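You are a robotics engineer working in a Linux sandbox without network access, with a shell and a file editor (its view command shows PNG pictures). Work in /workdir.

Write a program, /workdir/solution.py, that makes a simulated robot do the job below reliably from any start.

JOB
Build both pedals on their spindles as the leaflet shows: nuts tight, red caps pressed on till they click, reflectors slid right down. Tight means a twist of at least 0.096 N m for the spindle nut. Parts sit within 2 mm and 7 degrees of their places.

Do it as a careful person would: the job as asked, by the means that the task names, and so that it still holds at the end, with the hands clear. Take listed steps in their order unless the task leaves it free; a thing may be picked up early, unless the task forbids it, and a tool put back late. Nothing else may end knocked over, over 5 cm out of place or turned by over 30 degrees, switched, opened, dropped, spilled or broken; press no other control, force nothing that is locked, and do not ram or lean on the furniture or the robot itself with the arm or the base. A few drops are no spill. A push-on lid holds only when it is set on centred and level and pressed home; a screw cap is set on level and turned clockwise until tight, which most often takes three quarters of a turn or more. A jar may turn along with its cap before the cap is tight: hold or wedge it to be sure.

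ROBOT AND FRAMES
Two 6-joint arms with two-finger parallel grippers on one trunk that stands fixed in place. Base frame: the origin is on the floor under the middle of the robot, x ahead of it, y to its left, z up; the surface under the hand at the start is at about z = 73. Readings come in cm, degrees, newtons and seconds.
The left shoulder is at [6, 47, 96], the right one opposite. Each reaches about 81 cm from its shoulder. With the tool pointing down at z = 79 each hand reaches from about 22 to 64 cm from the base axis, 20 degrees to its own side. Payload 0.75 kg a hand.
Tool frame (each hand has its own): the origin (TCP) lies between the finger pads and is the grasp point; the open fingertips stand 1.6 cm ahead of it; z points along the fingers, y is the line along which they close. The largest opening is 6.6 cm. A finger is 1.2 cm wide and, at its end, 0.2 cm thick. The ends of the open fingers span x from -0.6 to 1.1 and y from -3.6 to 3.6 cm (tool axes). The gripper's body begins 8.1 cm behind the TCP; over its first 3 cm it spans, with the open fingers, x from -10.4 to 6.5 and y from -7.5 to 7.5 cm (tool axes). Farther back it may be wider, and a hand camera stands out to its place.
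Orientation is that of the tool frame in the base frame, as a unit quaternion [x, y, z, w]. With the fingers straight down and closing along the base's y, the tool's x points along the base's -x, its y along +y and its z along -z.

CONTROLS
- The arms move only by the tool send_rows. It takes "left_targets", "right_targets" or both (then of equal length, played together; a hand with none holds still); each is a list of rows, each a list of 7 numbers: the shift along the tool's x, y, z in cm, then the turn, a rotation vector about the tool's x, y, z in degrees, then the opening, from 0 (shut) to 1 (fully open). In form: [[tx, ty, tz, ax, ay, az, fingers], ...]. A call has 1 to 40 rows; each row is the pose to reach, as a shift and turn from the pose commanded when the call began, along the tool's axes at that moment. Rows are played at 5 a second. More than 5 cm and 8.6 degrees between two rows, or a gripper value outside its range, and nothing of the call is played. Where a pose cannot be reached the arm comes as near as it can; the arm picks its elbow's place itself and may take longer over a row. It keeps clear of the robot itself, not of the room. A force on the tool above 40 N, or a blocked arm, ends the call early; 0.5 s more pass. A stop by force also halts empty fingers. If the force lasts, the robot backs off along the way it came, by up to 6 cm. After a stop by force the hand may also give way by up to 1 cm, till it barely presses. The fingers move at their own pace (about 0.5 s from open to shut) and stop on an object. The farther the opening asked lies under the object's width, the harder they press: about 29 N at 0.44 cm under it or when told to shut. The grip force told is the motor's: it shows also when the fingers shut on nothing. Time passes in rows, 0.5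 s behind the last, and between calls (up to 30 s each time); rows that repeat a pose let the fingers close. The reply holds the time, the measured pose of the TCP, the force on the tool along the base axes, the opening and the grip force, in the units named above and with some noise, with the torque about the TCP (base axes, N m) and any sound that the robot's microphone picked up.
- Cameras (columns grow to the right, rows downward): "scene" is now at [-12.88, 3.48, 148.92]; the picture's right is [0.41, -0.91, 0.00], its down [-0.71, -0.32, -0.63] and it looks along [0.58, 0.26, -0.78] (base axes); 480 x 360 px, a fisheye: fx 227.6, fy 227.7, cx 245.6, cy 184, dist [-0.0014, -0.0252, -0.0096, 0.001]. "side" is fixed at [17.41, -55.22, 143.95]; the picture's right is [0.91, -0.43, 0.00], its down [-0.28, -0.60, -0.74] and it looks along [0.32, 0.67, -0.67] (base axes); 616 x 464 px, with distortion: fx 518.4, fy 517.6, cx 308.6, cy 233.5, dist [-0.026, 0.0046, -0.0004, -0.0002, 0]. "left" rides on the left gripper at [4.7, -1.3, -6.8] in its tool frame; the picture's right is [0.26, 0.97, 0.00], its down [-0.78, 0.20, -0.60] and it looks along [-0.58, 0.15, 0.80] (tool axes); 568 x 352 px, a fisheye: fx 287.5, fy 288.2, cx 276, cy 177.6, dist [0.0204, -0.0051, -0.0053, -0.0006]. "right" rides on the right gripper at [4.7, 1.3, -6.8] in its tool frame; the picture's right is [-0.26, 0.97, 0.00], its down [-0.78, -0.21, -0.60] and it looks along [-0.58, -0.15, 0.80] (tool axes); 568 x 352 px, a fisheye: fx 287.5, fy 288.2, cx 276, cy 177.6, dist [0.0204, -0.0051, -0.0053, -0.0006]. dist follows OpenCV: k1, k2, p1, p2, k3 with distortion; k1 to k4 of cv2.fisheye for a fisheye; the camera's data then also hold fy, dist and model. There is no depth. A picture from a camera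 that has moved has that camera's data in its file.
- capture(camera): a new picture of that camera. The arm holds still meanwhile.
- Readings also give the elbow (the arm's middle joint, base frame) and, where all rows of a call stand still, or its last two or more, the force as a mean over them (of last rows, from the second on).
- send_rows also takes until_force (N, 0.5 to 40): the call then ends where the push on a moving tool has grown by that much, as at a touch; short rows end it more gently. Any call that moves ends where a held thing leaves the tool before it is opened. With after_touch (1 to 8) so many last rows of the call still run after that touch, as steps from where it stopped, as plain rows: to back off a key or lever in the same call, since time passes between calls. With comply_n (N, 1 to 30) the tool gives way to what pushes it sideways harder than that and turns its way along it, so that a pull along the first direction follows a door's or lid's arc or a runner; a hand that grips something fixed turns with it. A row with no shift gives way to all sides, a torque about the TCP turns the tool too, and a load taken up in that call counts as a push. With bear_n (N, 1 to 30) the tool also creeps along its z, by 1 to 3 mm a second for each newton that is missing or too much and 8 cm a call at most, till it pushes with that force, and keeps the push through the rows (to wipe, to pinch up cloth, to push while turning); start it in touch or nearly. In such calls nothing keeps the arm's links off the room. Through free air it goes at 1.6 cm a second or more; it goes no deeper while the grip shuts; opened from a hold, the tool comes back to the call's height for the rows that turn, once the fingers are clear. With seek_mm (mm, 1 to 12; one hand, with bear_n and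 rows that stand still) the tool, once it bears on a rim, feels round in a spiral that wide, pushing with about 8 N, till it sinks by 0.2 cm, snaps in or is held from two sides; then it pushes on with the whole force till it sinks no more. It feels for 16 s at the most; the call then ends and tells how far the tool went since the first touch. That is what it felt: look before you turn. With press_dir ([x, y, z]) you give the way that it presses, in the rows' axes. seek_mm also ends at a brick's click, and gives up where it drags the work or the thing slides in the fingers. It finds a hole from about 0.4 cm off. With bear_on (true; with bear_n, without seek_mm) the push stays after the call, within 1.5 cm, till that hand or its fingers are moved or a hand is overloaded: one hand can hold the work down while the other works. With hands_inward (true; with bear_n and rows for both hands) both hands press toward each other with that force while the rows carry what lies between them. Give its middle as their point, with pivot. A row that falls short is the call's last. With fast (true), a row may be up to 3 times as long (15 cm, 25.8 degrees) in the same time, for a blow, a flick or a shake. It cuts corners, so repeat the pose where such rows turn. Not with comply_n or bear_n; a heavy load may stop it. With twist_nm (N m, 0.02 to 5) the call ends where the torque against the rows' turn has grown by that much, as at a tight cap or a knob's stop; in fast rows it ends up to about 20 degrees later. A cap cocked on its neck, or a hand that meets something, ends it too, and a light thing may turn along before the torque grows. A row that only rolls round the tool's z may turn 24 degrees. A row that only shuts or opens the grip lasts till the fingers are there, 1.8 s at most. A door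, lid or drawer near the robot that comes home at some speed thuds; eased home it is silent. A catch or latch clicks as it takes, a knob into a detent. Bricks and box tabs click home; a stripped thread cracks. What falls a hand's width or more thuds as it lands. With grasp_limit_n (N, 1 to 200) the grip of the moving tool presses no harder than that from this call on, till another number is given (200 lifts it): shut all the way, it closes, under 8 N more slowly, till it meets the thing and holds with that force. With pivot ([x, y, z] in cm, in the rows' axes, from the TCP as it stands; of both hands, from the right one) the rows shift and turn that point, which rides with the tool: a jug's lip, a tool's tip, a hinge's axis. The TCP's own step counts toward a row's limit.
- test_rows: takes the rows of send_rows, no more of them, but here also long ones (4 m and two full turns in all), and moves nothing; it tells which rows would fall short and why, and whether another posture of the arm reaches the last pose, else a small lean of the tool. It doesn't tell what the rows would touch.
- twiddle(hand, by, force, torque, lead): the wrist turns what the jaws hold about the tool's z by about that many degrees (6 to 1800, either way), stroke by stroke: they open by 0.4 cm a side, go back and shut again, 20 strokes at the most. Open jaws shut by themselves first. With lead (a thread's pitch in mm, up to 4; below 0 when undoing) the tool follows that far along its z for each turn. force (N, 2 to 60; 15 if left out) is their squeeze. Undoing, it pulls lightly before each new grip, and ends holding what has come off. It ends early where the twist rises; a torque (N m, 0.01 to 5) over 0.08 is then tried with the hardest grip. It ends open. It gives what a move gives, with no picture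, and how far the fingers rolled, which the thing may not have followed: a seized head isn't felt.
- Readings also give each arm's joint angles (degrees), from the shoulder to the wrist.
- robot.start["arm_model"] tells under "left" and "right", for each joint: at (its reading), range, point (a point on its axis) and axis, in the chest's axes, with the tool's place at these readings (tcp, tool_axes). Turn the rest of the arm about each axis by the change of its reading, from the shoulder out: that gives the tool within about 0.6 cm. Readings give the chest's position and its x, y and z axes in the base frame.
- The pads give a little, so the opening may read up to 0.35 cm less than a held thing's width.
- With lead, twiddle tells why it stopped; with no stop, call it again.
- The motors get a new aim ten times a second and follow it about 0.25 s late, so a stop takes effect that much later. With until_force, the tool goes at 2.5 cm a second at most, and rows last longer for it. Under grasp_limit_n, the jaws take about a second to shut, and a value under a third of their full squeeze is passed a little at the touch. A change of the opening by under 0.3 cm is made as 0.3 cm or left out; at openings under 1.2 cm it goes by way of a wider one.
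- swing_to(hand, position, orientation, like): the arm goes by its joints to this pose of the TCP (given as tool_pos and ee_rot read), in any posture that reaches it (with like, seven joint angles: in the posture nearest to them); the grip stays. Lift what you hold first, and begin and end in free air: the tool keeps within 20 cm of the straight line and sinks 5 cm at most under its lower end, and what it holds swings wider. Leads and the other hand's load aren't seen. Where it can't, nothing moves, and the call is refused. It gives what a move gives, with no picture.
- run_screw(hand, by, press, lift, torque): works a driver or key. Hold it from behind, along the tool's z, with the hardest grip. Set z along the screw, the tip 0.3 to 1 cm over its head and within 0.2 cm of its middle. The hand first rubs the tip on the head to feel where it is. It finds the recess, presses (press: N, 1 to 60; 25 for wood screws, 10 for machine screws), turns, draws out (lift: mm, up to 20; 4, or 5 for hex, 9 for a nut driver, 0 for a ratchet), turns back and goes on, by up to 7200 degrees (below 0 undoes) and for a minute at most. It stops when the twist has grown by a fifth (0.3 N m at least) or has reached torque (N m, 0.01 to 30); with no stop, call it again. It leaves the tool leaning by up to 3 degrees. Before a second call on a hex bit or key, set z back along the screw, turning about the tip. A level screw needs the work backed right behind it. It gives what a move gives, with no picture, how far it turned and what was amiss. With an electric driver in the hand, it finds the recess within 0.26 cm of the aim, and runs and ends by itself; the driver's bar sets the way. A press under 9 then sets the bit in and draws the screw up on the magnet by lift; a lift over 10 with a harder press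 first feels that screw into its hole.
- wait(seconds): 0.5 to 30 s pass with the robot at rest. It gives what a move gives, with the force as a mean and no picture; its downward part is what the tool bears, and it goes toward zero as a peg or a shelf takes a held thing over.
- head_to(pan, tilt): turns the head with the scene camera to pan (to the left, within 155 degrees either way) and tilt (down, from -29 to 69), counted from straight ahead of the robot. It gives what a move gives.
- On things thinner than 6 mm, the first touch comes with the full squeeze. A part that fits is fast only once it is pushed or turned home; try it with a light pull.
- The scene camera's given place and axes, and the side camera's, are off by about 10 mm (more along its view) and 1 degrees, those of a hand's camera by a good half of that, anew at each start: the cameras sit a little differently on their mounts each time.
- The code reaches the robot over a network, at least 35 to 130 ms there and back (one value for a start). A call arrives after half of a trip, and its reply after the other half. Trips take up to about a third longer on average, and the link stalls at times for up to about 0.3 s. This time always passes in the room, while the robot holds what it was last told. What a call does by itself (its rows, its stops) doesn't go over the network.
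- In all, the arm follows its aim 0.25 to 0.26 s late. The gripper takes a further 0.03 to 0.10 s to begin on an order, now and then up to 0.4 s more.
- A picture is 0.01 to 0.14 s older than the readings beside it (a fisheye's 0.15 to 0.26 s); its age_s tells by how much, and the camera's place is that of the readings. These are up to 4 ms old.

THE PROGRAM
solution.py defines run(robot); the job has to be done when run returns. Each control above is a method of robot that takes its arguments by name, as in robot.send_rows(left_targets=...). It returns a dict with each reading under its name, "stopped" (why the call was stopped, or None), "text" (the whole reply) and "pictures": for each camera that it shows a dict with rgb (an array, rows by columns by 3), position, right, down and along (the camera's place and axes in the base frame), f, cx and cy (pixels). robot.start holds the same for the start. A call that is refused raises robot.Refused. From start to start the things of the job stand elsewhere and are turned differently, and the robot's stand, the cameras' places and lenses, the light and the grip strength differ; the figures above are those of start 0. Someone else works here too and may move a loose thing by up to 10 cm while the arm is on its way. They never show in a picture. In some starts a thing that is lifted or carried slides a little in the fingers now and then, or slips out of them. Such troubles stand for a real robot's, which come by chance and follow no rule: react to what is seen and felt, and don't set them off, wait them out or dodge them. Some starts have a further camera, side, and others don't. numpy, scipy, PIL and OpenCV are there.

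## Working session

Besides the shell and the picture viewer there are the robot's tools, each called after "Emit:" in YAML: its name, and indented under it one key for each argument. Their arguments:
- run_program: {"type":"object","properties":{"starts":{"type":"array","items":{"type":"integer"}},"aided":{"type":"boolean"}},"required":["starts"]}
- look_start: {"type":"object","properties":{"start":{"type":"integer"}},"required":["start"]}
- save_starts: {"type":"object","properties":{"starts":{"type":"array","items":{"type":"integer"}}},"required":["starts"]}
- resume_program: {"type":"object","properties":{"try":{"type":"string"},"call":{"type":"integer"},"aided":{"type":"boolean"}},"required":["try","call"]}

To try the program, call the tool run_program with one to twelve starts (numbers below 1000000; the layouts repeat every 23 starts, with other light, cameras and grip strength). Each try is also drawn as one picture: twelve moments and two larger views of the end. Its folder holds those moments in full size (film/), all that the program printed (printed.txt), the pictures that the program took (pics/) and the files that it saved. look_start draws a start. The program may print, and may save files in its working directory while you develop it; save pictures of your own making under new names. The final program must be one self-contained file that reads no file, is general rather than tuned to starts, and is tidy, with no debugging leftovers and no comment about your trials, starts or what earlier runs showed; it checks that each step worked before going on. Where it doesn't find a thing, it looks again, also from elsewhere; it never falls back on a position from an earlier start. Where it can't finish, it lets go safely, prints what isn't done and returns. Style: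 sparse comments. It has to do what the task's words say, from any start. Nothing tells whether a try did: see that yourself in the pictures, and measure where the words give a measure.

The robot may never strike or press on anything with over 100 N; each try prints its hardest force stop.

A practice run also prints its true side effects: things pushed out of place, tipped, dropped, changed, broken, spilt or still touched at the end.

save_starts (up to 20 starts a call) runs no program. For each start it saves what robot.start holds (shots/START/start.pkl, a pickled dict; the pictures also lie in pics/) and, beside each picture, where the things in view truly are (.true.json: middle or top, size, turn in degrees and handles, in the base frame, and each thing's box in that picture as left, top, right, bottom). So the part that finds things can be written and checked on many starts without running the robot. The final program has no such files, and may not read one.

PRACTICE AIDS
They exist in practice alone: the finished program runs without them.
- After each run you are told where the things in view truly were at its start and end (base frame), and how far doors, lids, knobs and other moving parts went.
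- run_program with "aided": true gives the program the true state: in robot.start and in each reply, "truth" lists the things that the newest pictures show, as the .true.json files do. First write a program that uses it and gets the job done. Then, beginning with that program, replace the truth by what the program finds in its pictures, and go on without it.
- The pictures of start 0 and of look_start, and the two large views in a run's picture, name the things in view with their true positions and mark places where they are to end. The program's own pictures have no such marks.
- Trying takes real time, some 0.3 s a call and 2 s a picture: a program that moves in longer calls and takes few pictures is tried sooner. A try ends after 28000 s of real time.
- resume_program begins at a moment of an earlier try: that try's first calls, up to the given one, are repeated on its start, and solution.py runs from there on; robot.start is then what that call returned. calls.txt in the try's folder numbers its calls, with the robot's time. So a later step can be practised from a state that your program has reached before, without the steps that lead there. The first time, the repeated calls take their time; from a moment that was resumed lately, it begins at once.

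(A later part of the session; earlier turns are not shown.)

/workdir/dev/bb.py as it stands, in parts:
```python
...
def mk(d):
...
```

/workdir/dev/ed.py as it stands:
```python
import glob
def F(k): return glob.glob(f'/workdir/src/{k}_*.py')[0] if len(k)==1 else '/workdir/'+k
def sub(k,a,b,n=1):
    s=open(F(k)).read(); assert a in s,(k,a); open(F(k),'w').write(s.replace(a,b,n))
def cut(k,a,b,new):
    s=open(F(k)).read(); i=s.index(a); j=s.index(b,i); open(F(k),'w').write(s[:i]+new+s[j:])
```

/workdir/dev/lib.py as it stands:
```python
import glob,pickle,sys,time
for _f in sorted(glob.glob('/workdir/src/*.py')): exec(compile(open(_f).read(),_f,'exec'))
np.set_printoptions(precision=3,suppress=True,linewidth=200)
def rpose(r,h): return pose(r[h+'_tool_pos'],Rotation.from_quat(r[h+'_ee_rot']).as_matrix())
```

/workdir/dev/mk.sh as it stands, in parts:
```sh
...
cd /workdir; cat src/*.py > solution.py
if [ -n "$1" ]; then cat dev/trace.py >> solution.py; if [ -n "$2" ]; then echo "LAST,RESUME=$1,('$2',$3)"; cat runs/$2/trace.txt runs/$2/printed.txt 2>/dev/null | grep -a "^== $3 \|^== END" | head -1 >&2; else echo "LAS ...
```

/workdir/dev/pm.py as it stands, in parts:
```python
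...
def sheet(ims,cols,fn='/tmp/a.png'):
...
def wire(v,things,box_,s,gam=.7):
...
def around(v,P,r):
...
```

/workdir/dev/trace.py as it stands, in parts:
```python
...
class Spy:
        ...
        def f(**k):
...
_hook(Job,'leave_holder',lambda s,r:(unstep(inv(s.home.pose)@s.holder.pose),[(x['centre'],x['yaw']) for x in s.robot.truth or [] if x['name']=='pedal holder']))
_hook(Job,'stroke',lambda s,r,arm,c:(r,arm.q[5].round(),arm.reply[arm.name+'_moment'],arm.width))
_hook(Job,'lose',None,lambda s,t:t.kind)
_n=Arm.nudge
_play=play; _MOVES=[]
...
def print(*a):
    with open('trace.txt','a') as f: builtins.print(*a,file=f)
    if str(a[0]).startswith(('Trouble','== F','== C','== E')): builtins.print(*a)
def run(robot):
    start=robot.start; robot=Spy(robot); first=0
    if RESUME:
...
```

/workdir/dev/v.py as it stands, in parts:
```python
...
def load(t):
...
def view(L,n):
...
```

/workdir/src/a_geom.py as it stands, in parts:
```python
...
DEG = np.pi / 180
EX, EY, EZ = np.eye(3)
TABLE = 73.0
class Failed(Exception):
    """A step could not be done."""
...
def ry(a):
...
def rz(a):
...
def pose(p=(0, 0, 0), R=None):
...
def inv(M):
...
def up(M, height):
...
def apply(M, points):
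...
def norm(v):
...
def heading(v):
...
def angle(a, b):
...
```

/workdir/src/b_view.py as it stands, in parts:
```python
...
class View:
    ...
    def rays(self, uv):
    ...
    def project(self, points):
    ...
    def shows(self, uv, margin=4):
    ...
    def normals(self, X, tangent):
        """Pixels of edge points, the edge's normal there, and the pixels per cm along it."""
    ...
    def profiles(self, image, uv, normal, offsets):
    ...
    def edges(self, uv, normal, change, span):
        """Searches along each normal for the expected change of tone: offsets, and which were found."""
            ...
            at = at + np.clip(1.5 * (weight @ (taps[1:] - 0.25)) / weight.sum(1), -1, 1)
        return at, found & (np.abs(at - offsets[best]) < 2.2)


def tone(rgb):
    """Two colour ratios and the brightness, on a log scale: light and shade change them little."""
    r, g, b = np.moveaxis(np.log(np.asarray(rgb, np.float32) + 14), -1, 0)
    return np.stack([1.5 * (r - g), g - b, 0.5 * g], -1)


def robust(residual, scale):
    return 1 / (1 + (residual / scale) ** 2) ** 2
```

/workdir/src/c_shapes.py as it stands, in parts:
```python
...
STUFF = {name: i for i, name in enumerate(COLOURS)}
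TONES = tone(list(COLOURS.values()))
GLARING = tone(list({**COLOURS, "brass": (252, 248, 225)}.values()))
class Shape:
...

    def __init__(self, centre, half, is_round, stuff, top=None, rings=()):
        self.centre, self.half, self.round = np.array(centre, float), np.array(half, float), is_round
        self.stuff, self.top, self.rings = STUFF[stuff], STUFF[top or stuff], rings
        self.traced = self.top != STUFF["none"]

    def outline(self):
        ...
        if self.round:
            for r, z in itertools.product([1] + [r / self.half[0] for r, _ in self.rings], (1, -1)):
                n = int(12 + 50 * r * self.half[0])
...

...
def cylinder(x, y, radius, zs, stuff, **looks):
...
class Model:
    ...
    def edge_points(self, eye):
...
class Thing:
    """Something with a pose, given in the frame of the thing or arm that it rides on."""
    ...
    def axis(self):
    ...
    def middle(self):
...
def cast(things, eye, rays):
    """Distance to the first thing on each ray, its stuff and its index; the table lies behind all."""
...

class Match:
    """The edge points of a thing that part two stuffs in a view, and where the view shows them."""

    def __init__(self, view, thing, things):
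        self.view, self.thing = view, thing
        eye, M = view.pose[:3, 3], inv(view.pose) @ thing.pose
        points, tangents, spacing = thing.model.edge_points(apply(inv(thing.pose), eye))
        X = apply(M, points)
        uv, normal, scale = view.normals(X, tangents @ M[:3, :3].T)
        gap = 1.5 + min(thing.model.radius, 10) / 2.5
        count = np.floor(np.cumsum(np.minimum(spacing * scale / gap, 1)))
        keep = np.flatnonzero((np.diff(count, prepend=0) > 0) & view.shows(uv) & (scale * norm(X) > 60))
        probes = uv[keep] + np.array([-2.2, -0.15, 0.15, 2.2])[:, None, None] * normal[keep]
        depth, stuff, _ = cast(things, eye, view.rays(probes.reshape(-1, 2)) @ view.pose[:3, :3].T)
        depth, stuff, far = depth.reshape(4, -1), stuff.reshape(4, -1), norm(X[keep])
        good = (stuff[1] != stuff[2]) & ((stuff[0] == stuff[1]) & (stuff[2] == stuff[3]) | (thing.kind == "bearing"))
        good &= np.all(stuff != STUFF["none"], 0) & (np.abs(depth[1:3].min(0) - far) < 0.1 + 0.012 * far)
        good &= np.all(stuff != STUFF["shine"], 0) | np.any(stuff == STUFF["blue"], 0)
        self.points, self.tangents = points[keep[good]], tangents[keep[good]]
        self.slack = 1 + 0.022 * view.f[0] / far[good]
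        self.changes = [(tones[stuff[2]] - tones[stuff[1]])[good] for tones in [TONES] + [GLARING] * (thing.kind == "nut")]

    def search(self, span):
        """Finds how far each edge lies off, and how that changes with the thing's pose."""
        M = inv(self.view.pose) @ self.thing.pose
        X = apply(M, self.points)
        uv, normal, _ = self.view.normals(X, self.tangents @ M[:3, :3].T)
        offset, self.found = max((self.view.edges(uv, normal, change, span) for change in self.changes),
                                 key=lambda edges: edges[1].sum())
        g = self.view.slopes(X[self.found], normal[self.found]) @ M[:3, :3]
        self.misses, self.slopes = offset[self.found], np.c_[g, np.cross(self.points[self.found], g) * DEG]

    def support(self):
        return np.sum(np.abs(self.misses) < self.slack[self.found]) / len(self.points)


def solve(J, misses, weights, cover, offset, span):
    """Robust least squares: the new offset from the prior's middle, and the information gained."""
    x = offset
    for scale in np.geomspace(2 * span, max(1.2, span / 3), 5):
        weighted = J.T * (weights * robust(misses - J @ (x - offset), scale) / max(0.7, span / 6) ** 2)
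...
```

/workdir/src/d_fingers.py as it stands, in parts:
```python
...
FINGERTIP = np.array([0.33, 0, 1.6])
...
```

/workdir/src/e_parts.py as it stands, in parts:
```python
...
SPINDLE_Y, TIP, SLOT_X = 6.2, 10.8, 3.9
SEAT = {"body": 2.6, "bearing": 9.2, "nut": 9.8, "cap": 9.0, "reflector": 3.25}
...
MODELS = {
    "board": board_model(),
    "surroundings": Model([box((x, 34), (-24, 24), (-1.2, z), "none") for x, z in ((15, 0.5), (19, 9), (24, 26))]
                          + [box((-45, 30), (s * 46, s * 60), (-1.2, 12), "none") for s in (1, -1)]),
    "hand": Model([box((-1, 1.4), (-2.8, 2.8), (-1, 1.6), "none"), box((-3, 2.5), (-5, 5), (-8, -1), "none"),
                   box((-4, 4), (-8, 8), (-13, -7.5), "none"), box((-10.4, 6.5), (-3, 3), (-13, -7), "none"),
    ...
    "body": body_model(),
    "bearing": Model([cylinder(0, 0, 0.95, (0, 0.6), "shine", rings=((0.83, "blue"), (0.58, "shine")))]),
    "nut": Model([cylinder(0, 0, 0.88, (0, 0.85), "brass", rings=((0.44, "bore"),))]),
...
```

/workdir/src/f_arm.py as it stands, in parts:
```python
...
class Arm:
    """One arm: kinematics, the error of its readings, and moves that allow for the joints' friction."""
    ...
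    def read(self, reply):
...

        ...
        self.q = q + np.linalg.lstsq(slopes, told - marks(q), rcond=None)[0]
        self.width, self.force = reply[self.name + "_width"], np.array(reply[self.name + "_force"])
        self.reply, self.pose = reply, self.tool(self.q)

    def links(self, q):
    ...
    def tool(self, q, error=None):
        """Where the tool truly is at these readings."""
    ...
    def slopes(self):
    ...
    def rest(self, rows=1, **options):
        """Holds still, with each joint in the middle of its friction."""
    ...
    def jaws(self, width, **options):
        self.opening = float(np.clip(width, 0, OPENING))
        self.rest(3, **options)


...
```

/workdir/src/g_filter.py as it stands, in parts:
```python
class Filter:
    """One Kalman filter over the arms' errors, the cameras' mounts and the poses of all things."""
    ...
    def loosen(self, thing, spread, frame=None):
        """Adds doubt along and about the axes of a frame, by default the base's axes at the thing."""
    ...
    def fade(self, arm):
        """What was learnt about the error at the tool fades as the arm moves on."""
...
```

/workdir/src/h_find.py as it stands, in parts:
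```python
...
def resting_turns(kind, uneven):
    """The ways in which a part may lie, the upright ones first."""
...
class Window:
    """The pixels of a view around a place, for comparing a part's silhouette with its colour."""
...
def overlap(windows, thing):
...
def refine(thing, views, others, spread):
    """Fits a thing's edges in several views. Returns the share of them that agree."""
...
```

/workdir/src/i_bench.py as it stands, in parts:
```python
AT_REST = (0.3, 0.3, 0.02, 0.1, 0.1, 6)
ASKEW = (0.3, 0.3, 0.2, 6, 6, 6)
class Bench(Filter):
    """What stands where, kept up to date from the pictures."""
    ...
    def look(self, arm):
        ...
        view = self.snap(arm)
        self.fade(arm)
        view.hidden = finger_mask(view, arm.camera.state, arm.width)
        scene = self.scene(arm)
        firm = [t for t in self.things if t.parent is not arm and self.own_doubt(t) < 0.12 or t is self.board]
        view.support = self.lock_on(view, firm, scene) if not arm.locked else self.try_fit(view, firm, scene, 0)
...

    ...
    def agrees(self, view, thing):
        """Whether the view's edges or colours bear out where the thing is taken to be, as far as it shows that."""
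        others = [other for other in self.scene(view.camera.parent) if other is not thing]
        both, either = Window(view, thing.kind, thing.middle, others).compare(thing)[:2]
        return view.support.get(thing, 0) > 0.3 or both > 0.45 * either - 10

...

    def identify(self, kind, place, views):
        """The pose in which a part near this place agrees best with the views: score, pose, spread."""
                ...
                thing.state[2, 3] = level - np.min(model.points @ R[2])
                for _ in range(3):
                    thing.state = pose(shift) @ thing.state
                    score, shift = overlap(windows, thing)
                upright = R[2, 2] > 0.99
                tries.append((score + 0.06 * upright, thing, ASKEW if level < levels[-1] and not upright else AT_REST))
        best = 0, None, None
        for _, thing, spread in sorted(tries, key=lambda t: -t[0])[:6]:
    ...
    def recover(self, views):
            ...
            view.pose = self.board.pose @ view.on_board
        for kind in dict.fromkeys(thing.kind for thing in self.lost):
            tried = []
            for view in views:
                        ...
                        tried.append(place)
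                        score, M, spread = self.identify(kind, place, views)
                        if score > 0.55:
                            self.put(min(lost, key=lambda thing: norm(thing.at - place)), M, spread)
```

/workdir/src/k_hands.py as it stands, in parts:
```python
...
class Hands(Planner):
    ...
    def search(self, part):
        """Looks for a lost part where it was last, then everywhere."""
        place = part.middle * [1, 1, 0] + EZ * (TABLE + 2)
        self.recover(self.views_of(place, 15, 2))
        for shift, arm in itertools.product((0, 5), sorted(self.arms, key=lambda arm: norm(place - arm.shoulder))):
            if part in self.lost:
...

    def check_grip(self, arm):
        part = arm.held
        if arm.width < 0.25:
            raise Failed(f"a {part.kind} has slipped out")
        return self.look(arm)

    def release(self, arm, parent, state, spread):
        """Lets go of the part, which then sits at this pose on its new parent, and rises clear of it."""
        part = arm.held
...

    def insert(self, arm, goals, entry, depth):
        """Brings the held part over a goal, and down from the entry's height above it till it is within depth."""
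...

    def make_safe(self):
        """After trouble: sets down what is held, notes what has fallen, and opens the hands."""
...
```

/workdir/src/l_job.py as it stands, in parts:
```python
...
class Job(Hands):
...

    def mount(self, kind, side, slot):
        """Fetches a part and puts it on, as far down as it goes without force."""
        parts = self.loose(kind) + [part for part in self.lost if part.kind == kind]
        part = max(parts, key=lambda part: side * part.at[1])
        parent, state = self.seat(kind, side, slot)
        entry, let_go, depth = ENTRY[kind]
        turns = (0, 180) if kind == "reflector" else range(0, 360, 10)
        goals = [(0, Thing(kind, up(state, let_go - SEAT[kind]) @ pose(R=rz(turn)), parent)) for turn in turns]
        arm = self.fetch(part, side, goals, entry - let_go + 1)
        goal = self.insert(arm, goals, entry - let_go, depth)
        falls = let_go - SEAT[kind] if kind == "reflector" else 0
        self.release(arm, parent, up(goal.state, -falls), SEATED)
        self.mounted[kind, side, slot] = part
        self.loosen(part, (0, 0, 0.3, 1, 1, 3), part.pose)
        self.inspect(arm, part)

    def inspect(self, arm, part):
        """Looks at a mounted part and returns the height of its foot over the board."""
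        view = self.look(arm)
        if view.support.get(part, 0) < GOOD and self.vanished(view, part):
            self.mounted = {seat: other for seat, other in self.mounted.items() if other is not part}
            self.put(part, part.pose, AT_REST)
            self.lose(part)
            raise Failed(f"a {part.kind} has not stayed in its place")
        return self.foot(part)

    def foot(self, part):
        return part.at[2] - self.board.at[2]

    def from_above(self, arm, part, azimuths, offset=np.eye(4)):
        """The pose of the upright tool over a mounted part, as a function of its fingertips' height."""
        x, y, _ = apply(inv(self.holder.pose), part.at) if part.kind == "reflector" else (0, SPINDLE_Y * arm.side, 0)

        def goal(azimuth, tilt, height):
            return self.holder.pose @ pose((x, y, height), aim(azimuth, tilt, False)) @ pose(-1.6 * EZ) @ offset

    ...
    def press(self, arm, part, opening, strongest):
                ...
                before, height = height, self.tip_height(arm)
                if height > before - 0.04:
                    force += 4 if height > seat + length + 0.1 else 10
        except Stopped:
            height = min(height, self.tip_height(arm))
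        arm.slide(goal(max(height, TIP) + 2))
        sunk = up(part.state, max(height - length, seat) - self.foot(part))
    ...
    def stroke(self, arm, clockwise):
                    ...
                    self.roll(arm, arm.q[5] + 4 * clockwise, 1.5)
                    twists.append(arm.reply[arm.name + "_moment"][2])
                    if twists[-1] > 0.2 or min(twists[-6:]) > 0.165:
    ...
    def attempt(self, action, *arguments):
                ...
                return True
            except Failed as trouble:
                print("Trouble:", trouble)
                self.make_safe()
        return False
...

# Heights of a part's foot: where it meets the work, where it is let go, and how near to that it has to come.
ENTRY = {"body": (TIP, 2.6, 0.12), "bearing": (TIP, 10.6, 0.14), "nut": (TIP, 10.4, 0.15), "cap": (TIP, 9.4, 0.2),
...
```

View /tmp/a.png

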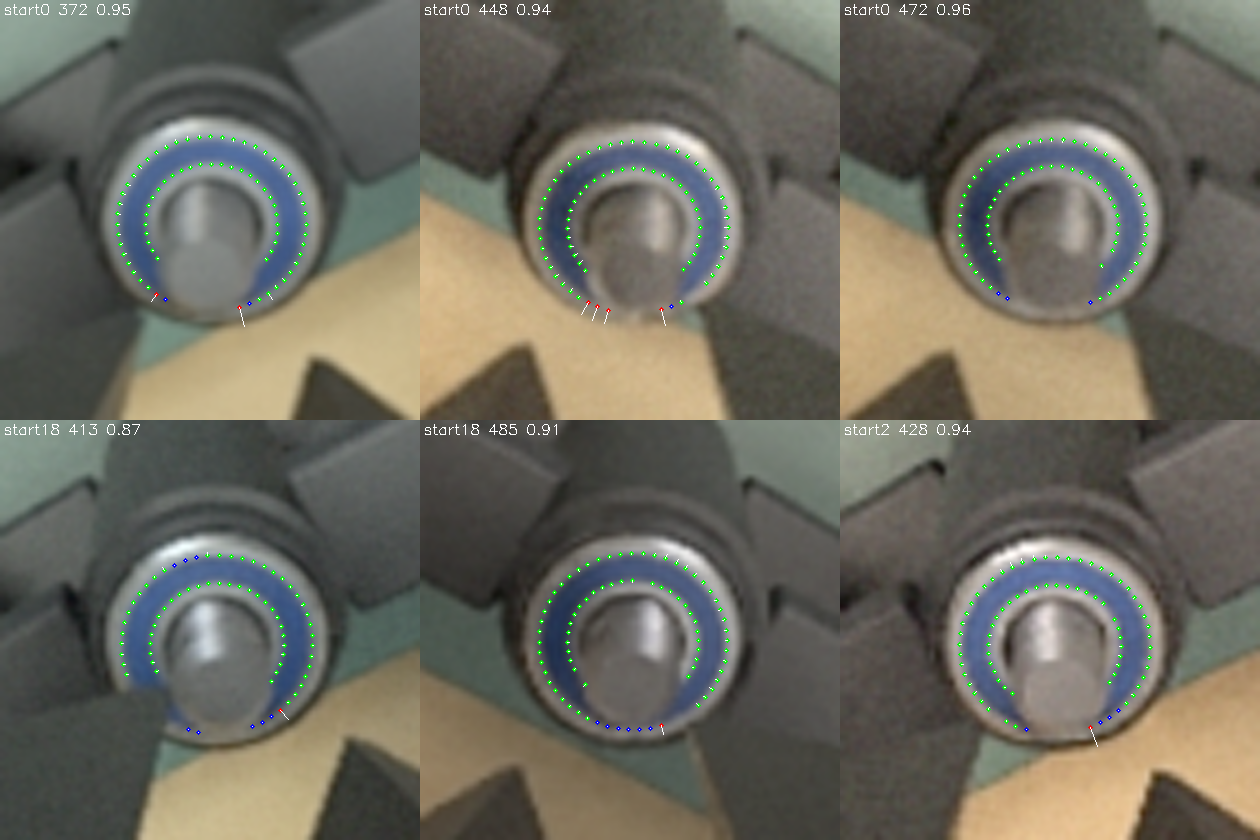

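```bash
cd /workdir/dev; export OMP_NUM_THREADS=1; cp -r ../src ../old/src_047; cat > /tmp/e.py <<'E'
from ed import *
sub('b','''        return at, found & (np.abs(at - offsets[best]) < 2.2)
''','''        return at, found & (np.abs(at - offsets[best]) < 2.2)

    def blue_band(self, uv, normal, half, span):
        """Searches along each normal for the middle of a blue band: offsets, and which were found."""
        def blueness(offsets):
            return np.clip(self.profiles(self.tone, uv, normal, offsets) @ [-1 / 1.5, -1, 0], 0, 0.35)

        offsets, taps = np.arange(-span, span + 0.1, 0.5), np.linspace(-1, 1, 15) * (half + 2)
        level = ndimage.gaussian_filter1d(blueness(offsets[None]), half, 1)
        at = offsets[np.argmax(level * (1 - 0.5 * (offsets / span) ** 2), 1)]
        for _ in range(4):
            level = blueness(at[:, None] + taps)
            weight = np.maximum(level - 0.4 * level.max(1)[:, None], 0) + 1e-9
            at = at + weight @ taps / weight.sum(1)
        return at, (level[:, 7] > 0.1) & (np.abs(at) < span + 1)
''')
cut('c','class Match:','def solve(','''class Match:
    """The edge points of a thing that part two stuffs in a view, and where the view shows them."""

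    def __init__(self, view, thing, things):
        self.view, self.thing = view, thing
        eye, M = view.pose[:3, 3], inv(view.pose) @ thing.pose
        points, tangents, spacing = thing.model.edge_points(apply(inv(thing.pose), eye))
        X = apply(M, points)
        uv, normal, scale = view.normals(X, tangents @ M[:3, :3].T)
        gap = 1.5 + min(thing.model.radius, 10) / 2.5
        count = np.floor(np.cumsum(np.minimum(spacing * scale / gap, 1)))
        keep = np.flatnonzero((np.diff(count, prepend=0) > 0) & view.shows(uv) & (scale * norm(X) > 60))
        probes = uv[keep] + np.array([-2.2, -0.15, 0.15, 2.2])[:, None, None] * normal[keep]
        depth, stuff, _ = cast(things, eye, view.rays(probes.reshape(-1, 2)) @ view.pose[:3, :3].T)
        depth, stuff, far = depth.reshape(4, -1), stuff.reshape(4, -1), norm(X[keep])
        if thing.kind == "bearing":
            good = np.all(stuff[1:3] == STUFF["blue"], 0) & view.shows(probes).all(0)
        else:
            good = (stuff[0] == stuff[1]) & (stuff[1] != stuff[2]) & (stuff[2] == stuff[3])
            good &= np.all((stuff != STUFF["none"]) & (stuff != STUFF["shine"]), 0)
        good &= np.abs(depth[1:3].min(0) - far) < 0.1 + 0.012 * far
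        self.points, self.tangents = points[keep[good]], tangents[keep[good]]
        self.slack = 1 + 0.022 * view.f[0] / far[good]
        looks = (TONES, GLARING) if thing.kind == "nut" else (TONES,)
        self.changes = [(tones[stuff[2]] - tones[stuff[1]])[good] for tones in looks]

    def search(self, span):
        """Finds how far each edge lies off, and how that changes with the thing's pose."""
        M = inv(self.view.pose) @ self.thing.pose
        X = apply(M, self.points)
        uv, normal, _ = self.view.normals(X, self.tangents @ M[:3, :3].T)
        if self.thing.kind == "bearing":
            offset, self.found = self.view.blue_band(uv, normal, 0.125 * self.view.f[0] / norm(X).mean(), span)
        else:
            offset, self.found = max((self.view.edges(uv, normal, change, span) for change in self.changes),
                                     key=lambda edges: edges[1].sum())
        g = self.view.slopes(X[self.found], normal[self.found]) @ M[:3, :3]
        self.misses, self.slopes = offset[self.found], np.c_[g, np.cross(self.points[self.found], g) * DEG]

    def support(self):
        return np.sum(np.abs(self.misses) < self.slack[self.found]) / len(self.points)


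''')
sub('e','''    "bearing": Model([cylinder(0, 0, 0.95, (0, 0.6), "shine", rings=((0.83, "blue"), (0.58, "shine")))]),''',
'''    # A bearing's steel mirrors all around it, so it is matched by the middle line of its seal.
    "bearing": Model([cylinder(0, 0, 0.95, (0, 0.6), "shine", rings=((0.83, "blue"), (0.58, "shine")), lines=[0.705])]),''')
sub('c','''top=None, rings=()):''','''top=None, rings=(), lines=None):''')
sub('c','''        self.traced = self.top != STUFF["none"]
''','''        self.traced, self.lines = self.top != STUFF["none"], lines or [r for r, _ in rings]
''')
sub('c','''[1] + [r / self.half[0] for r, _ in self.rings]''','''[1] + [r / self.half[0] for r in self.lines]''')
E
python /tmp/e.py 2>&1 || PYTHONPATH=. python /tmp/e.py
cat > bb2.py <<'E'
import sys; sys.argv=sys.argv[:1]
from bb import *
G={};S=[];bad=[];low=[];Z=[]
for t,n,g,d,T,i,tilt in D:
    v=mk(d); T=[Thing(*x) for x in T]; th=T.pop(i); H=next(x for x in T if x.kind=='holder'); h0=th.at[2]-H.at[2]; seated=abs(h0-9.2)<.12 and tilt<3 and g<0; onpost=abs(h0-.8)<.05 and g<0
    if seated: T=[x for x in T if x.kind!='body']
    s=refine(th,[v],T,(.4,.4,.4,.01,.01,.01))
    if tilt>15: bad.append(s); continue
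    S.append(s)
    if seated or onpost: Z.append((seated,th.at[2]-H.at[2]-(9.2 if seated else .8)))
    if s<.7: low.append('%s:%d:%.2f'%(t,n,s))
    if g>0: G.setdefault((t,g),[]).append(apply(inv(v.pose),th.at))
dev=np.vstack([np.diff(np.array(p)[1:],axis=0) for p in G.values() if len(p)>2]); Z=np.array(Z)
print('support q',np.quantile(S,[.02,.1,.5]),'tilted',np.sort(bad).round(2)[::3],'scatter',np.median(np.abs(dev),0),np.quantile(np.abs(dev),.9,axis=0),low[:8])
for k in (0,1): print('seated' if k else 'post',np.quantile(Z[Z[:,0]==k,1],[.1,.5,.9]))
E
python bb2.py
```

```text
Traceback (most recent call last):
  File "/tmp/e.py", line 1, in <module>
    from ed import *
ModuleNotFoundError: No module named 'ed'
support q [0. 1. 1.] tilted [0.   0.   0.   0.03 0.04 0.05 0.05 0.05 0.07 0.16 1.  ] scatter [0.001 0.001 0.005] [0.004 0.003 0.018] ['045_start2:501:0.00', '045_start2:504:0.00', '045_start2:508:0.00', '045_start20:459:0.00', '045_start20:463:0.00', '045_start20:467:0.00', '047_start19:465:0.00', '047_start19:470:0.00']
post [-0.311 -0.255 -0.187]
seated [-0.261 -0.203  0.003]
```

```bash
cd /workdir/dev; export OMP_NUM_THREADS=1; sed -i 's/lines=\[0.705\]/lines=[0.69]/' ../src/e_parts.py; python bb2.py; grep -a "^50[148] " ../runs/045_start2/trace.txt | cut -c1-150; grep -a "^46[05] \|^470 " ../runs/047_start19/trace.txt | cut -c1-150
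```

```text
support q [0. 1. 1.] tilted [0.   0.   0.   0.   0.03 0.03 0.03 0.05 0.06 0.3  1.  ] scatter [0.001 0.001 0.004] [0.005 0.003 0.017] ['045_start2:501:0.00', '045_start2:504:0.00', '045_start2:508:0.00', '045_start20:459:0.00', '045_start20:463:0.00', '045_start20:467:0.00', '047_start19:465:0.00', '047_start19:470:0.00']
post [-0.093 -0.044 -0.002]
seated [-0.079 -0.025  0.046]
501   look l b0.74 h- - bea[ 0.01 -6.21  9.18] t[ 0. -0.] y-0 [err[ 0. -0. -0.] T0 z9.2 Y-81]
504   look l b0.78 h- - bea[ 0.01 -6.2   9.19] t[0. 0.] y-0 [err[ 0. -0. -0.] T0 z9.2 Y-81]
508   look l b0.84 h0.64 - bea[ 0.01 -6.2   9.19] t[0. 0.] y-0 [err[ 0. -0. -0.] T0 z9.2 Y-81]
508   recover ['cap[ 0.51 28.51  0.01] t[-0. -0.] y1 [err[ 0. -0.  0.] T0 z0.0 Y-90]', 'cap[ -4.73 -17.33  -0.45] t28 y151 [err[ 0.1 -0.   0. ] T39 z-
508 pick ('nut[-4.81 26.32  0.04] t[-0.  0.] y1', 'left', 'tilt 10 az -20 flip 1 open 3.6')
465   look l b0.98 h0.95 - bea[ 0.   -6.2   9.19] t[0. 0.] y70 [err[ 0.  0. -0.] T0 z9.2 Y-108]
470   look l b0.94 h- - bea[ 0.   -6.2   9.19] t[0. 0.] y70 [err[ 0.  0. -0.] T0 z9.2 Y-108]
```

```bash
cd /workdir; sed -i 's/lines=\[0.69\]/lines=[0.687]/' src/e_parts.py
for r in runs/047_start{0,18,14,19}; do for k in 5 6 9 10; do echo -n "$(basename $r | cut -c5-) $k: "; awk "/^== $k /,/^== $((k+1)) /" $r/trace.txt | grep -a "   push\|passed its\|snap" | sed -e 's/.*passed its.*/STOP/' -e 's/.*snap.*/SNAP/' -e 's/.* z \([0-9.]*\) \[.* \([-0-9.]*\) *\]/\1:\2/' | tail -11 | tr '\n' ' '; echo; done; done
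python - <<'E'
import glob,re,collections,numpy as np
S=collections.defaultdict(list)
for r in glob.glob('/workdir/runs/047_start*'):
    if r[-2:] in('t3','11'): continue
    for l in open(r+'/trace.txt'):
        m=re.search(r' look . b\S+ h\S+ (\S+) (\w\w\w)\[([^\]]*)\]',l)
        if m and ' in[' not in l and m[1]!='-':
            p=np.array(m[3].split(),float)
            if abs(p[0])<.5 and abs(p[1])<11 and p[2]>2: S[m[2]].append(float(m[1]))
for k,v in S.items(): print(k,len(v),np.sort(v)[:8],np.median(v))
E
```

```text
start0 5: 10.90:15.2 10.90:15.3 10.66:15.9 10.61:13.9 10.59:13.7 10.28:17.2 10.11:21.7 10.12: 9.77:21.8 9.77:25.7 STOP 
start0 6: 11.09:14.2 10.98:17.6 10.87: 10.85:20.9 10.52:16.5 10.29:16.2 10.27:20.4 9.88:20.3 9.81:13.2 9.78:20.7 9.77:31.6 
start0 9: 11.49:1.2 11.46:0.3 11.30:4.2 11.30:8.4 SNAP 11.19:19.2 
start0 10: 11.41:-1.3 11.39:-0.1 11.36: 11.34:17.8 SNAP 11.23:21.1 
start18 5: 11.00:7.3 10.95:17.3 10.82:8.7 10.82:6.6 10.78:17.4 10.78:17.6 10.36:15.5 10.37:16.7 9.85:16.8 9.84:25.2 STOP 
start18 6: 11.03:4.4 11.07:11.1 11.07:15.2 10.84:13.4 10.72:14.1 10.62:9.8 10.61: 10.20: 9.80:18.4 9.79:26.7 9.81:35.9 
start18 9: 11.38:0.8 11.33:12.8 11.35:4.8 11.34:10.8 11.35:9.7 SNAP 11.23:20.8 
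start18 10: 11.40:1.1 11.41:1.5 11.40:6.3 SNAP 11.28: 
start14 5: 11.12:5.6 11.08:5.6 11.10:3.8 11.02:8.6 11.01:9.5 10.63:11.5 10.45:1.9 9.94:10.2 9.81:8.5 9.80:14.3 9.77:30.8 
start14 6: 11.36:-0.7 11.32:12.6 11.31:12.6 11.30:14.5 11.27:17.8 10.65:15.8 10.15: 9.82: 9.81:23.1 9.79:31.9 
start14 9: 11.42:-0.5 11.41:4.7 11.40:15.4 11.39:12.2 SNAP 11.29:12.5 
start14 10: 11.43:2.2 11.38:9.6 11.38:13.4 11.38:9.8 SNAP 11.28:20.2 
start19 5: 10.92:13.1 10.92:15.9 10.76:16.4 10.77:17.2 10.55:19.4 10.48:20.6 10.36: 10.18:20.7 10.15:26.8 9.80:22.2 9.80: 
start19 6: 11.19:10.1 11.19:10.6 10.71:21.4 10.72:10.3 10.40:21.1 10.15:20.9 10.08:25.5 9.89:21.3 9.73: 9.72:29.6 STOP 
start19 9: 11.41:3.7 11.43:1.9 11.42:13.4 11.42:9.7 SNAP 11.29: 
start19 10: 11.72:1.1 11.66: 11.40:1.4 11.39:6.3 SNAP 11.27:15.2 
bod 29 [0.64 0.75 0.8  0.86 0.86 0.87 0.89 0.89] 0.95
bea 32 [0.6  0.63 0.63 0.66 0.68 0.7  0.72 0.72] 0.88
nut 48 [0.73 0.75 0.77 0.8  0.81 0.82 0.82 0.85] 0.93
cap 33 [0.8  0.85 0.85 0.86 0.91 0.91 0.92 0.92] 0.98
ref 16 [0.45 0.64 0.65 0.71 0.73 0.75 0.77 0.83] 0.85
```

```bash
cd /workdir; grep -a -B36 -A3 "Trouble: a body" runs/047_start3/trace.txt | cut -c1-165; for r in runs/04[57]_*; do echo -n "$(basename $r): "; for k in 3 4 7 8 9 10 11 12 13 14; do echo -n "$(awk "/^== $k /,/^== $((k+1)) /" $r/trace.txt | grep -ac ' sink') "; done; echo; done
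```

```text
151   look l b0.82 h0.56 0.56 hol[0. 0. 0.] t[ 0. -0.] y-0
160   look r b0.86 h0.72 0.72 hol[0. 0. 0.] t[ 0. -0.] y-0
160   leave_holder (array([-13.92,  -4.65,   0.  ,   0.  ,  -0.  ,  -1.02]), [([44.6, -0.1, 79.6], -91.0)])
== 3 the left body call 160 cpu 10
160 pick ('bod[22.29 16.29  0.02] t[-0.  0.] y101', 'left', 'tilt 45 az -239 flip 1 open 4.3')
169   look l b0.84 h0.67 0.90 bod[22.32 16.29  0.02] t[-0.  0.] y101 [err[-0.  0.  0.] T0 z0.0 Y100]
172   look l b0.87 h0.59 0.76 bod[22.34 16.29  0.02] t[0. 0.] y101 [err[ 0. -0.  0.] T0 z0.0 Y100]
177   look l b0.82 h0.60 0.86 bod[22.35 16.29  0.02] t[0. 0.] y101 [err[ 0. -0.  0.] T0 z0.0 Y100]
179   attach 2.42
182   look l b0.86 h0.64 0.97 bod[22.18 16.45  1.65] t[ 0. -0.] y101 [err[0.1 0.  0. ] T0 z1.5 Y100] in[-4.19  0.01  5.88]
188   look l b0.97 h0.67 0.97 bod[ 0.02  6.45 11.54] t[-0. -0.] y50 [err[0.  0.  0.1] T0 z11.4 Y49] in[-4.19  0.01  5.89]
191   look l b0.89 h0.57 0.95 bod[ 0.03  6.23 11.15] t[-1. -1.] y50 [err[-0.1  0.1  0.2] T1 z11.0 Y49] in[-4.19  0.01  5.89]
193   look l b0.92 h0.61 0.95 bod[ 0.03  6.31 11.13] t[-1. -1.] y50 [err[-0.1  0.   0.1] T1 z10.9 Y49] in[-4.19  0.01  5.89]
214   sink 2.69 off[0 0] at[ 0.04 -0.  ] F[-5.1  5.2  7.8]
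219   look l b- h0.45 0.95 bod[0.11 6.17 5.4 ] t[-1. -0.] y49 [err[-0.  -0.   0.1] T1 z5.2 Y48] in[-4.19  0.01  5.89]
229   sink 2.64 off[0 0] at[ 0.06 -0.02] F[-5.   4.3  6.3]
246   sink 0.16 off[0 0] at[ 0.   -0.03] F[-3.3  4.7  6.7]
250   look l b- h0.29 0.97 bod[0.02 6.23 2.99] t[-0. -0.] y50 [err[0.  0.  0.1] T0 z2.9 Y49] in[-4.19  0.01  5.89] LOW:holder0.29
254   sink 0.15 off[0 0] at[ 0.06 -0.05] F[-5.   5.4  7.2]
260   sink 0.14 off[0 0] at[-0.01 -0.07] F[-8.8  5.7  7.2]
265   look l b- h0.47 0.92 bod[0.04 6.17 3.17] t[-0.  1.] y49 [err[ 0.  -0.   0.2] T0 z3.0 Y48] in[-4.19  0.01  5.89]
271   sink 0.17 off[0.08 0.  ] at[ 0.07 -0.08] F[-1.   0.2  6.3]
282   sink 0.17 off[-0.08  0.  ] at[ 0.01 -0.09] F[-8.3  3.5  6.9]
292   sink 0.19 off[0.04 0.07] at[ 0.09 -0.02] F[ 0.3 -0.4  5.1]
297   sink 0.17 off[-0.04 -0.07] at[ 0.04 -0.07] F[-5.4  7.3  5.8]
302   look l b- h0.47 0.90 bod[0.08 6.2  3.16] t[-1.  0.] y49 [err[0.1 0.  0.2] T1 z3.0 Y48] in[-4.19  0.01  5.89]
313   sink 0.22 off[-0.04  0.07] at[-0.   -0.03] F[-1.   0.7  5.1]
318   sink 0.20 off[ 0.04 -0.07] at[ 0.06 -0.09] F[-4.3  6.6  8. ]
329   sink 0.22 off[0.13 0.07] at[-0.   -0.11] F[-2.4  0.8  6.5]
340   sink 0.21 off[-0.13 -0.08] at[ 0.07 -0.02] F[1.4 3.1 6.3]
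344   look l b- h0.45 0.95 bod[0.1  6.23 3.22] t[-1. -0.] y50 [err[0.  0.  0.2] T1 z3.0 Y49] in[-4.19  0.02  5.89]
357   sink 0.25 off[0.   0.15] at[ 0.02 -0.05] F[-5.1  1.8  4.7]
367   sink 0.22 off[-0.   -0.15] at[ 0.02 -0.08] F[-10.   10.8   8.7]
378   sink 0.24 off[-0.13  0.07] at[-0.04  0.02] F[-0.3  1.3  5. ]
388   sink 0.20 off[ 0.13 -0.08] at[ 0.06 -0.04] F[-2.8  6.5  8.4]
393   look l b- h0.52 0.97 bod[0.06 6.23 2.88] t[-0. -0.] y50 [err[0.1 0.  0.2] T0 z2.7 Y49] in[-4.19  0.02  5.89]
Trouble: a body does not go down
400   look l b0.94 h- 0.92 bod[-13.78  35.64   1.26] t[-0. -0.] y-39 [err[ 0.  -0.   0.3] T1 z1.0 Y-40] in[-4.19  0.02  5.89]
405   sink 0.30 off[0 0] at[ 0.19 -0.05] F[-2.   2.5  8.9]
409   look l b1.00 h- 0.98 bod[-13.53  35.58  -1.2 ] t[-0.  0.] y-39 [err[-0.  -0.1  0. ] T0 z-1.2 Y-40]
045_start0: 1 1 1 1 2 1 1 1 1 1 
045_start18: 1 5 1 1 1 1 2 1 1 1 
045_start2: 5 1 1 2 1 1 1 1 2 5 
045_start20: 1 2 1 1 1 1 11 3 1 1 
045_start4: 1 1 1 1 1 1 4 2 4 1 
045_start7: 1 5 1 1 1 1 1 1 4 5 
047_start0: 1 2 1 1 2 1 1 1 1 1 
047_start11: 1 2 1 105 0 0 0 0 0 0 
047_start14: 2 2 1 2 3 1 1 1 1 1 
047_start18: 2 2 4 1 1 1 2 1 3 3 
047_start19: 1 1 1 1 3 1 1 1 2 2 
047_start3: 19 7 0 0 0 0 0 0 0 0 
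```

```bash
cd /workdir/dev; export OMP_NUM_THREADS=1; cat > /tmp/e.py <<'E'
from ed import *
sub('f','''        self.rest(3, **options)
''','''        for _ in range(3):
            self.rest(3, **options)
            if abs(self.width - self.opening) < 0.35 or self.width > self.opening and self.grip > 5:
                break
''')
sub('f','''        self.width, self.force = reply[self.name + "_width"], np.array(reply[self.name + "_force"])
        self.reply, self.pose = reply, self.tool(self.q)
''','''        self.width, self.grip = reply[self.name + "_width"], reply[self.name + "_grip_force"]
        self.twist, self.pose = reply[self.name + "_moment"][2], self.tool(self.q)
''')
sub('l','''twists.append(arm.reply[arm.name + "_moment"][2])''','''twists.append(arm.twist)''')
sub('i','''        self.fade(arm)
        view.hidden''','''        self.fade(arm)
        if arm.held:
            self.loosen(arm.held, (0.06, 0, 0.06, 0, 0.3, 0), arm.pose @ pose(FINGERTIP))
        view.hidden''')
sub('i','''as far as it shows that."""
''','''as far as it shows that."""
        if thing.kind == "bearing":
            return view.support.get(thing, 1) > 0.6
''')
sub('i','''        return view.support.get(thing, 0) > 0.3 or both''','''        return view.support.get(thing, 0) > 0.35 or both''')
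cut('i','    def identify(','        best = 0, None, None','''    def on_ground(self, kind, place):
        """The poses in which a part may lie near a place, each with its spread."""
        model, levels = MODELS[kind], self.levels(place, MODELS[kind].radius + 0.3)
        for level in levels:
            for R in resting_turns(kind, level < levels[-1]):
                M = pose(place - R @ model.middle, R)
                M[2, 3] = level - np.min(model.points @ R[2])
                yield M, ASKEW if level < levels[-1] and R[2, 2] < 0.99 else AT_REST

    def perch(self, part):
        """The frame of the spindle or slot next to a part, or None."""
        if part.kind == "reflector":
            bodies = [t for t in self.things if t.kind == "body" and t.parent is self.holder]
            frames = [up(body.pose, -SEAT["body"]) @ pose((s * SLOT_X, 0, 0)) for body in bodies for s in (1, -1)]
        else:
            frames = [self.holder.pose @ pose((0, s * SPINDLE_Y, 0)) for s in (1, -1) if part.kind in SEAT]
        near = [M for M in frames if norm((M[:3, 3] - part.middle)[:2]) < 7 and part.middle[2] > M[2, 3] + 4]
        return min(near, key=lambda M: norm(M[:3, 3] - part.middle), default=None)

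    def on_perch(self, kind, frame):
        """The poses in which a part may sit or lean on a spindle or in a slot."""
        rises = {"body": (0, 1.4, 2.6), "reflector": (0, 1.2, 2.4, 3.6)}.get(kind, (0, 0.7, 1.4))
        for rise, turn in itertools.product(rises, range(0, 180, 15) if kind == "body" else [0]):
            yield frame @ pose((0, 0, SEAT[kind] + rise), rz(turn)), (0.1, 0.1, 0.3, 2, 2, 6)
        if kind not in ("body", "reflector"):
            for turn, tilt in itertools.product(range(0, 360, 30), (25, 50, 75)):
                yield frame @ pose(TIP * EZ, rz(turn) @ ry(tilt)) @ pose(-0.3 * EZ), ASKEW

    def identify(self, kind, place, guesses, views):
        """Of the guesses at a part near this place, the one that agrees best with the views: score, pose, spread."""
        others, tries = self.things + [self.surroundings], []
        views = sorted((v for v in views if v.shows(v.project(place), 8)), key=lambda v: norm(v.pose[:3, 3] - place))
        windows = [w for w in (Window(view, kind, place, others) for view in views[:7]) if w.mask.sum() > 5]
        windows = [w for w in windows if w.mask.mean() > 0.65 * np.median([w.mask.mean() for w in windows])][:4]
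        views = [window.view for window in windows]
        for M, spread in guesses if windows else ():
            thing, shift = Thing(kind, M), np.zeros(3)
            for _ in range(3 if spread[0] > 0.1 else 1):
                thing.state = pose(shift) @ thing.state
                score, shift = overlap(windows, thing)
            tries.append((score + 0.06 * (thing.axis[2] > 0.99), thing, spread))
''')
cut('i','''        for kind in dict.fromkeys(thing.kind for thing in self.lost):''','''            tried = []''','''        for part in list(self.lost):
            frame = self.perch(part)
            if frame is not None:
                place = apply(frame, (0, 0, min(SEAT[part.kind] + 1 + part.model.middle[2], TIP)))
                score, M, spread = self.identify(part.kind, place, self.on_perch(part.kind, frame), views)
                if score > 0.6 and norm((apply(M, part.model.middle) - place)[:2]) < 1.2:
                    self.put(part, M, spread)
        for kind in dict.fromkeys(thing.kind for thing in self.lost):
''')
sub('i','self.identify(kind, place, views)\n                        if','self.identify(kind, place, self.on_ground(kind, place), views)\n                        if')
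sub('k','''        place = part.middle * [1, 1, 0] + EZ * (TABLE + 2)
        self.recover(self.views_of(place, 15, 2))
''','''        place, perch = part.middle * [1, 1, 0] + EZ * (TABLE + 2), self.perch(part)
        if perch is not None:
            self.recover(self.views_of(apply(perch, TIP * EZ), 7.5, 3))
        if part in self.lost:
            self.recover(self.views_of(place, 15, 2))
''')
cut('k','    def check_grip(','    def release(','''    def check_grip(self, arm):
        part = arm.held
        if arm.width < 0.25:
            raise Failed(f"a {part.kind} has slipped out")
        if not self.agrees(self.look(arm), part):
            raise Failed(f"a {part.kind} has shifted in the fingers")

''')
cut('k','    def insert(','    def make_safe(','''    def insert(self, arm, goals, entry, enough):
        """Brings the held part over a goal, and down from the entry's height till it is there or near enough."""
        part = arm.held
        goal = self.carry(arm, goals, entry + 1)
        for height in (entry + 0.5, entry + 0.25):
            self.hover(arm, goal, height)
            self.check_grip(arm)
        height, misses = entry, 0
        while misses < len(PECKS):
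            self.hover(arm, goal, height + 0.25, PECKS[misses], 6)
            before, height = height, self.sink(arm, goal, 0.05, PECKS[misses])
            if height <= 0.05 or height + norm((part.at - goal.at)[:2]) < enough:
                return goal
            if height < before - 0.5 or misses % 4 == 1:
                self.hover(arm, goal, height + 0.3, tries=3)
                self.check_grip(arm)
            misses = 0 if height < before - 0.5 else misses + 1
        raise Failed(f"a {part.kind} does not go down")

''')
cut('l','    def mount(','    def foot(','''    def mount(self, kind, side, slot):
        """Puts a part on, as far down as it goes without force."""
        parent, state = self.seat(kind, side, slot)
        seat = parent.pose @ state
        parts = self.loose(kind) + [part for part in self.lost if part.kind == kind]
        part = max(parts, key=lambda part: side * part.at[1] + 100 * (norm((part.at - seat[:3, 3])[:2]) < 7))
        entry, let_go, enough = ENTRY[kind]
        if part in self.lost:
            self.search(part)
        off = inv(seat) @ part.pose
        if norm(off[:2, 3]) < 0.2 and angle(off[:3, 2], EZ) < 10 and -0.5 < off[2, 3] < let_go - SEAT[kind] + 0.3:
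            self.place(part, parent, state @ pose(off[2, 3] * EZ, rz(heading(off[:, 0]))), (0.04, 0.04, 0.2, 1, 1, 3))
            self.mounted[kind, side, slot] = part
            return
        turns = (0, 180) if kind == "reflector" else range(0, 360, 10)
        goals = [(0, Thing(kind, up(state, let_go - SEAT[kind]) @ pose(R=rz(turn)), parent)) for turn in turns]
        arm = self.fetch(part, side, goals, entry - let_go + 1)
        goal = self.insert(arm, goals, entry - let_go, enough)
        falls = let_go - SEAT[kind] if kind == "reflector" else 0
        self.release(arm, parent, up(goal.state, -falls), SEATED)
        self.mounted[kind, side, slot] = part
        self.loosen(part, (0, 0, 0.3, 1, 1, 3), part.pose)
        self.inspect(arm, part)

    def inspect(self, arm, part):
        """Looks at a mounted part and returns the height of its foot over the board."""
        view = self.look(arm)
        if part is list(self.mounted.values())[-1] and not self.agrees(view, part):
            self.mounted.popitem()
            self.put(part, part.pose, AT_REST)
            self.lose(part)
            raise Failed(f"a {part.kind} does not sit right")
        return self.foot(part)

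''')
sub('l','''                if height > before - 0.04:
                    force += 4 if height > seat + length + 0.1 else 10
''','''                if height > before - 0.04:
                    if height < seat + length + 0.08 and force >= 8 and part.kind != "cap":
                        break
                    force += 4
''')
cut('l','# Heights of a part','def run(','''# Heights of a part's foot where it meets the work and where it is let go, and how near to that it has to come.
ENTRY = {"body": (TIP, 2.6, 0.8), "bearing": (TIP, 10.6, 0.19), "nut": (TIP, 10.4, 0.3), "cap": (TIP, 9.4, 0.3),
         "reflector": (8.7, 5.6, 1.5)}


''')
sub('l','''            except Failed as trouble:
                print("Trouble:", trouble)
''','''            except (Failed, ArithmeticError, LookupError, ValueError) as trouble:
                print("Trouble:", trouble)
''')
sub('dev/trace.py','arm.reply[arm.name+\'_moment\'],arm.width','arm.twist,arm.width')
sub('dev/trace.py','''_n=Arm.nudge''','''_rd=Arm.read
def _read(s,r): _rd(s,r); s.reply=r; s.force=np.array(r[s.name+'_force'])
Arm.read=_read
_n=Arm.nudge''')
sub('dev/trace.py','''    if str(a[0]).startswith''','''    if a[0]=='Trouble:' and not isinstance(a[1],Failed): print('== CRASH',traceback.format_exc())
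    if str(a[0]).startswith''')
E
PYTHONPATH=. python /tmp/e.py
cat > pp.py <<'E'
# perch identification on logged views:  pp.py TRY kind call...
from v import *
L=load(sys.argv[1]); kind=sys.argv[2]; vs=[view(L,int(n)) for n in sys.argv[3:]]
b=Bench.__new__(Bench); Filter.__init__(b); T=vs[-1][1]; b.things=list(T); b.lost=[]; b.arms=[]
b.board=next(t for t in T if t.kind=='board'); b.holder=next(t for t in T if t.kind=='holder'); b.surroundings=Thing('surroundings',b.board.pose)
part=min((t for t in T if t.kind==kind),key=lambda t:norm(t.middle-vs[-1][0].pose[:3,3])); b.lose(part)
for t in T:
    if t.kind=='body' and t.at[2]>76: t.state=inv(b.holder.pose)@t.pose; t.parent=b.holder
fr=b.perch(part); place=apply(fr,(0,0,min(SEAT[kind]+1+part.model.middle[2],TIP))); t0=time.time()
s,M,sp=b.identify(kind,place,b.on_perch(kind,fr),[v[0] for v in vs]); N=inv(fr)@M
print('%.2f'%s,'mid',apply(N,part.model.middle),'axis',N[:3,2],'tilt %.0f'%angle(N[:3,2],EZ),'yaw %.0f'%heading(N[:,0]),'%.1fs'%(time.time()-t0))
part.state=M; sheet([wire(v,[part],around(v,part.middle,60),3.5) for v,_,_ in vs],3)
E
python pp.py 047_start11 bearing 696 700 713; python pp.py 047_start11 bearing 621 626; python pp.py 047_start11 bearing 653; python pp.py 047_start3 bearing 749 754 775
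```

```text
0.45 mid [ 0.329 -0.12  10.479] axis [-0.006  0.026  1.   ] tilt 2 yaw 0 0.3s
0.89 mid [ 0.026  0.021 10.99 ] axis [ 0.031 -0.004  1.   ] tilt 2 yaw 0 0.2s
0.79 mid [0.    0.01  9.513] axis [-0.007  0.012  1.   ] tilt 1 yaw 0 0.1s
0.72 mid [ 0.232  0.234 10.713] axis [0.512 0.583 0.631] tilt 51 yaw 35 0.1s
```

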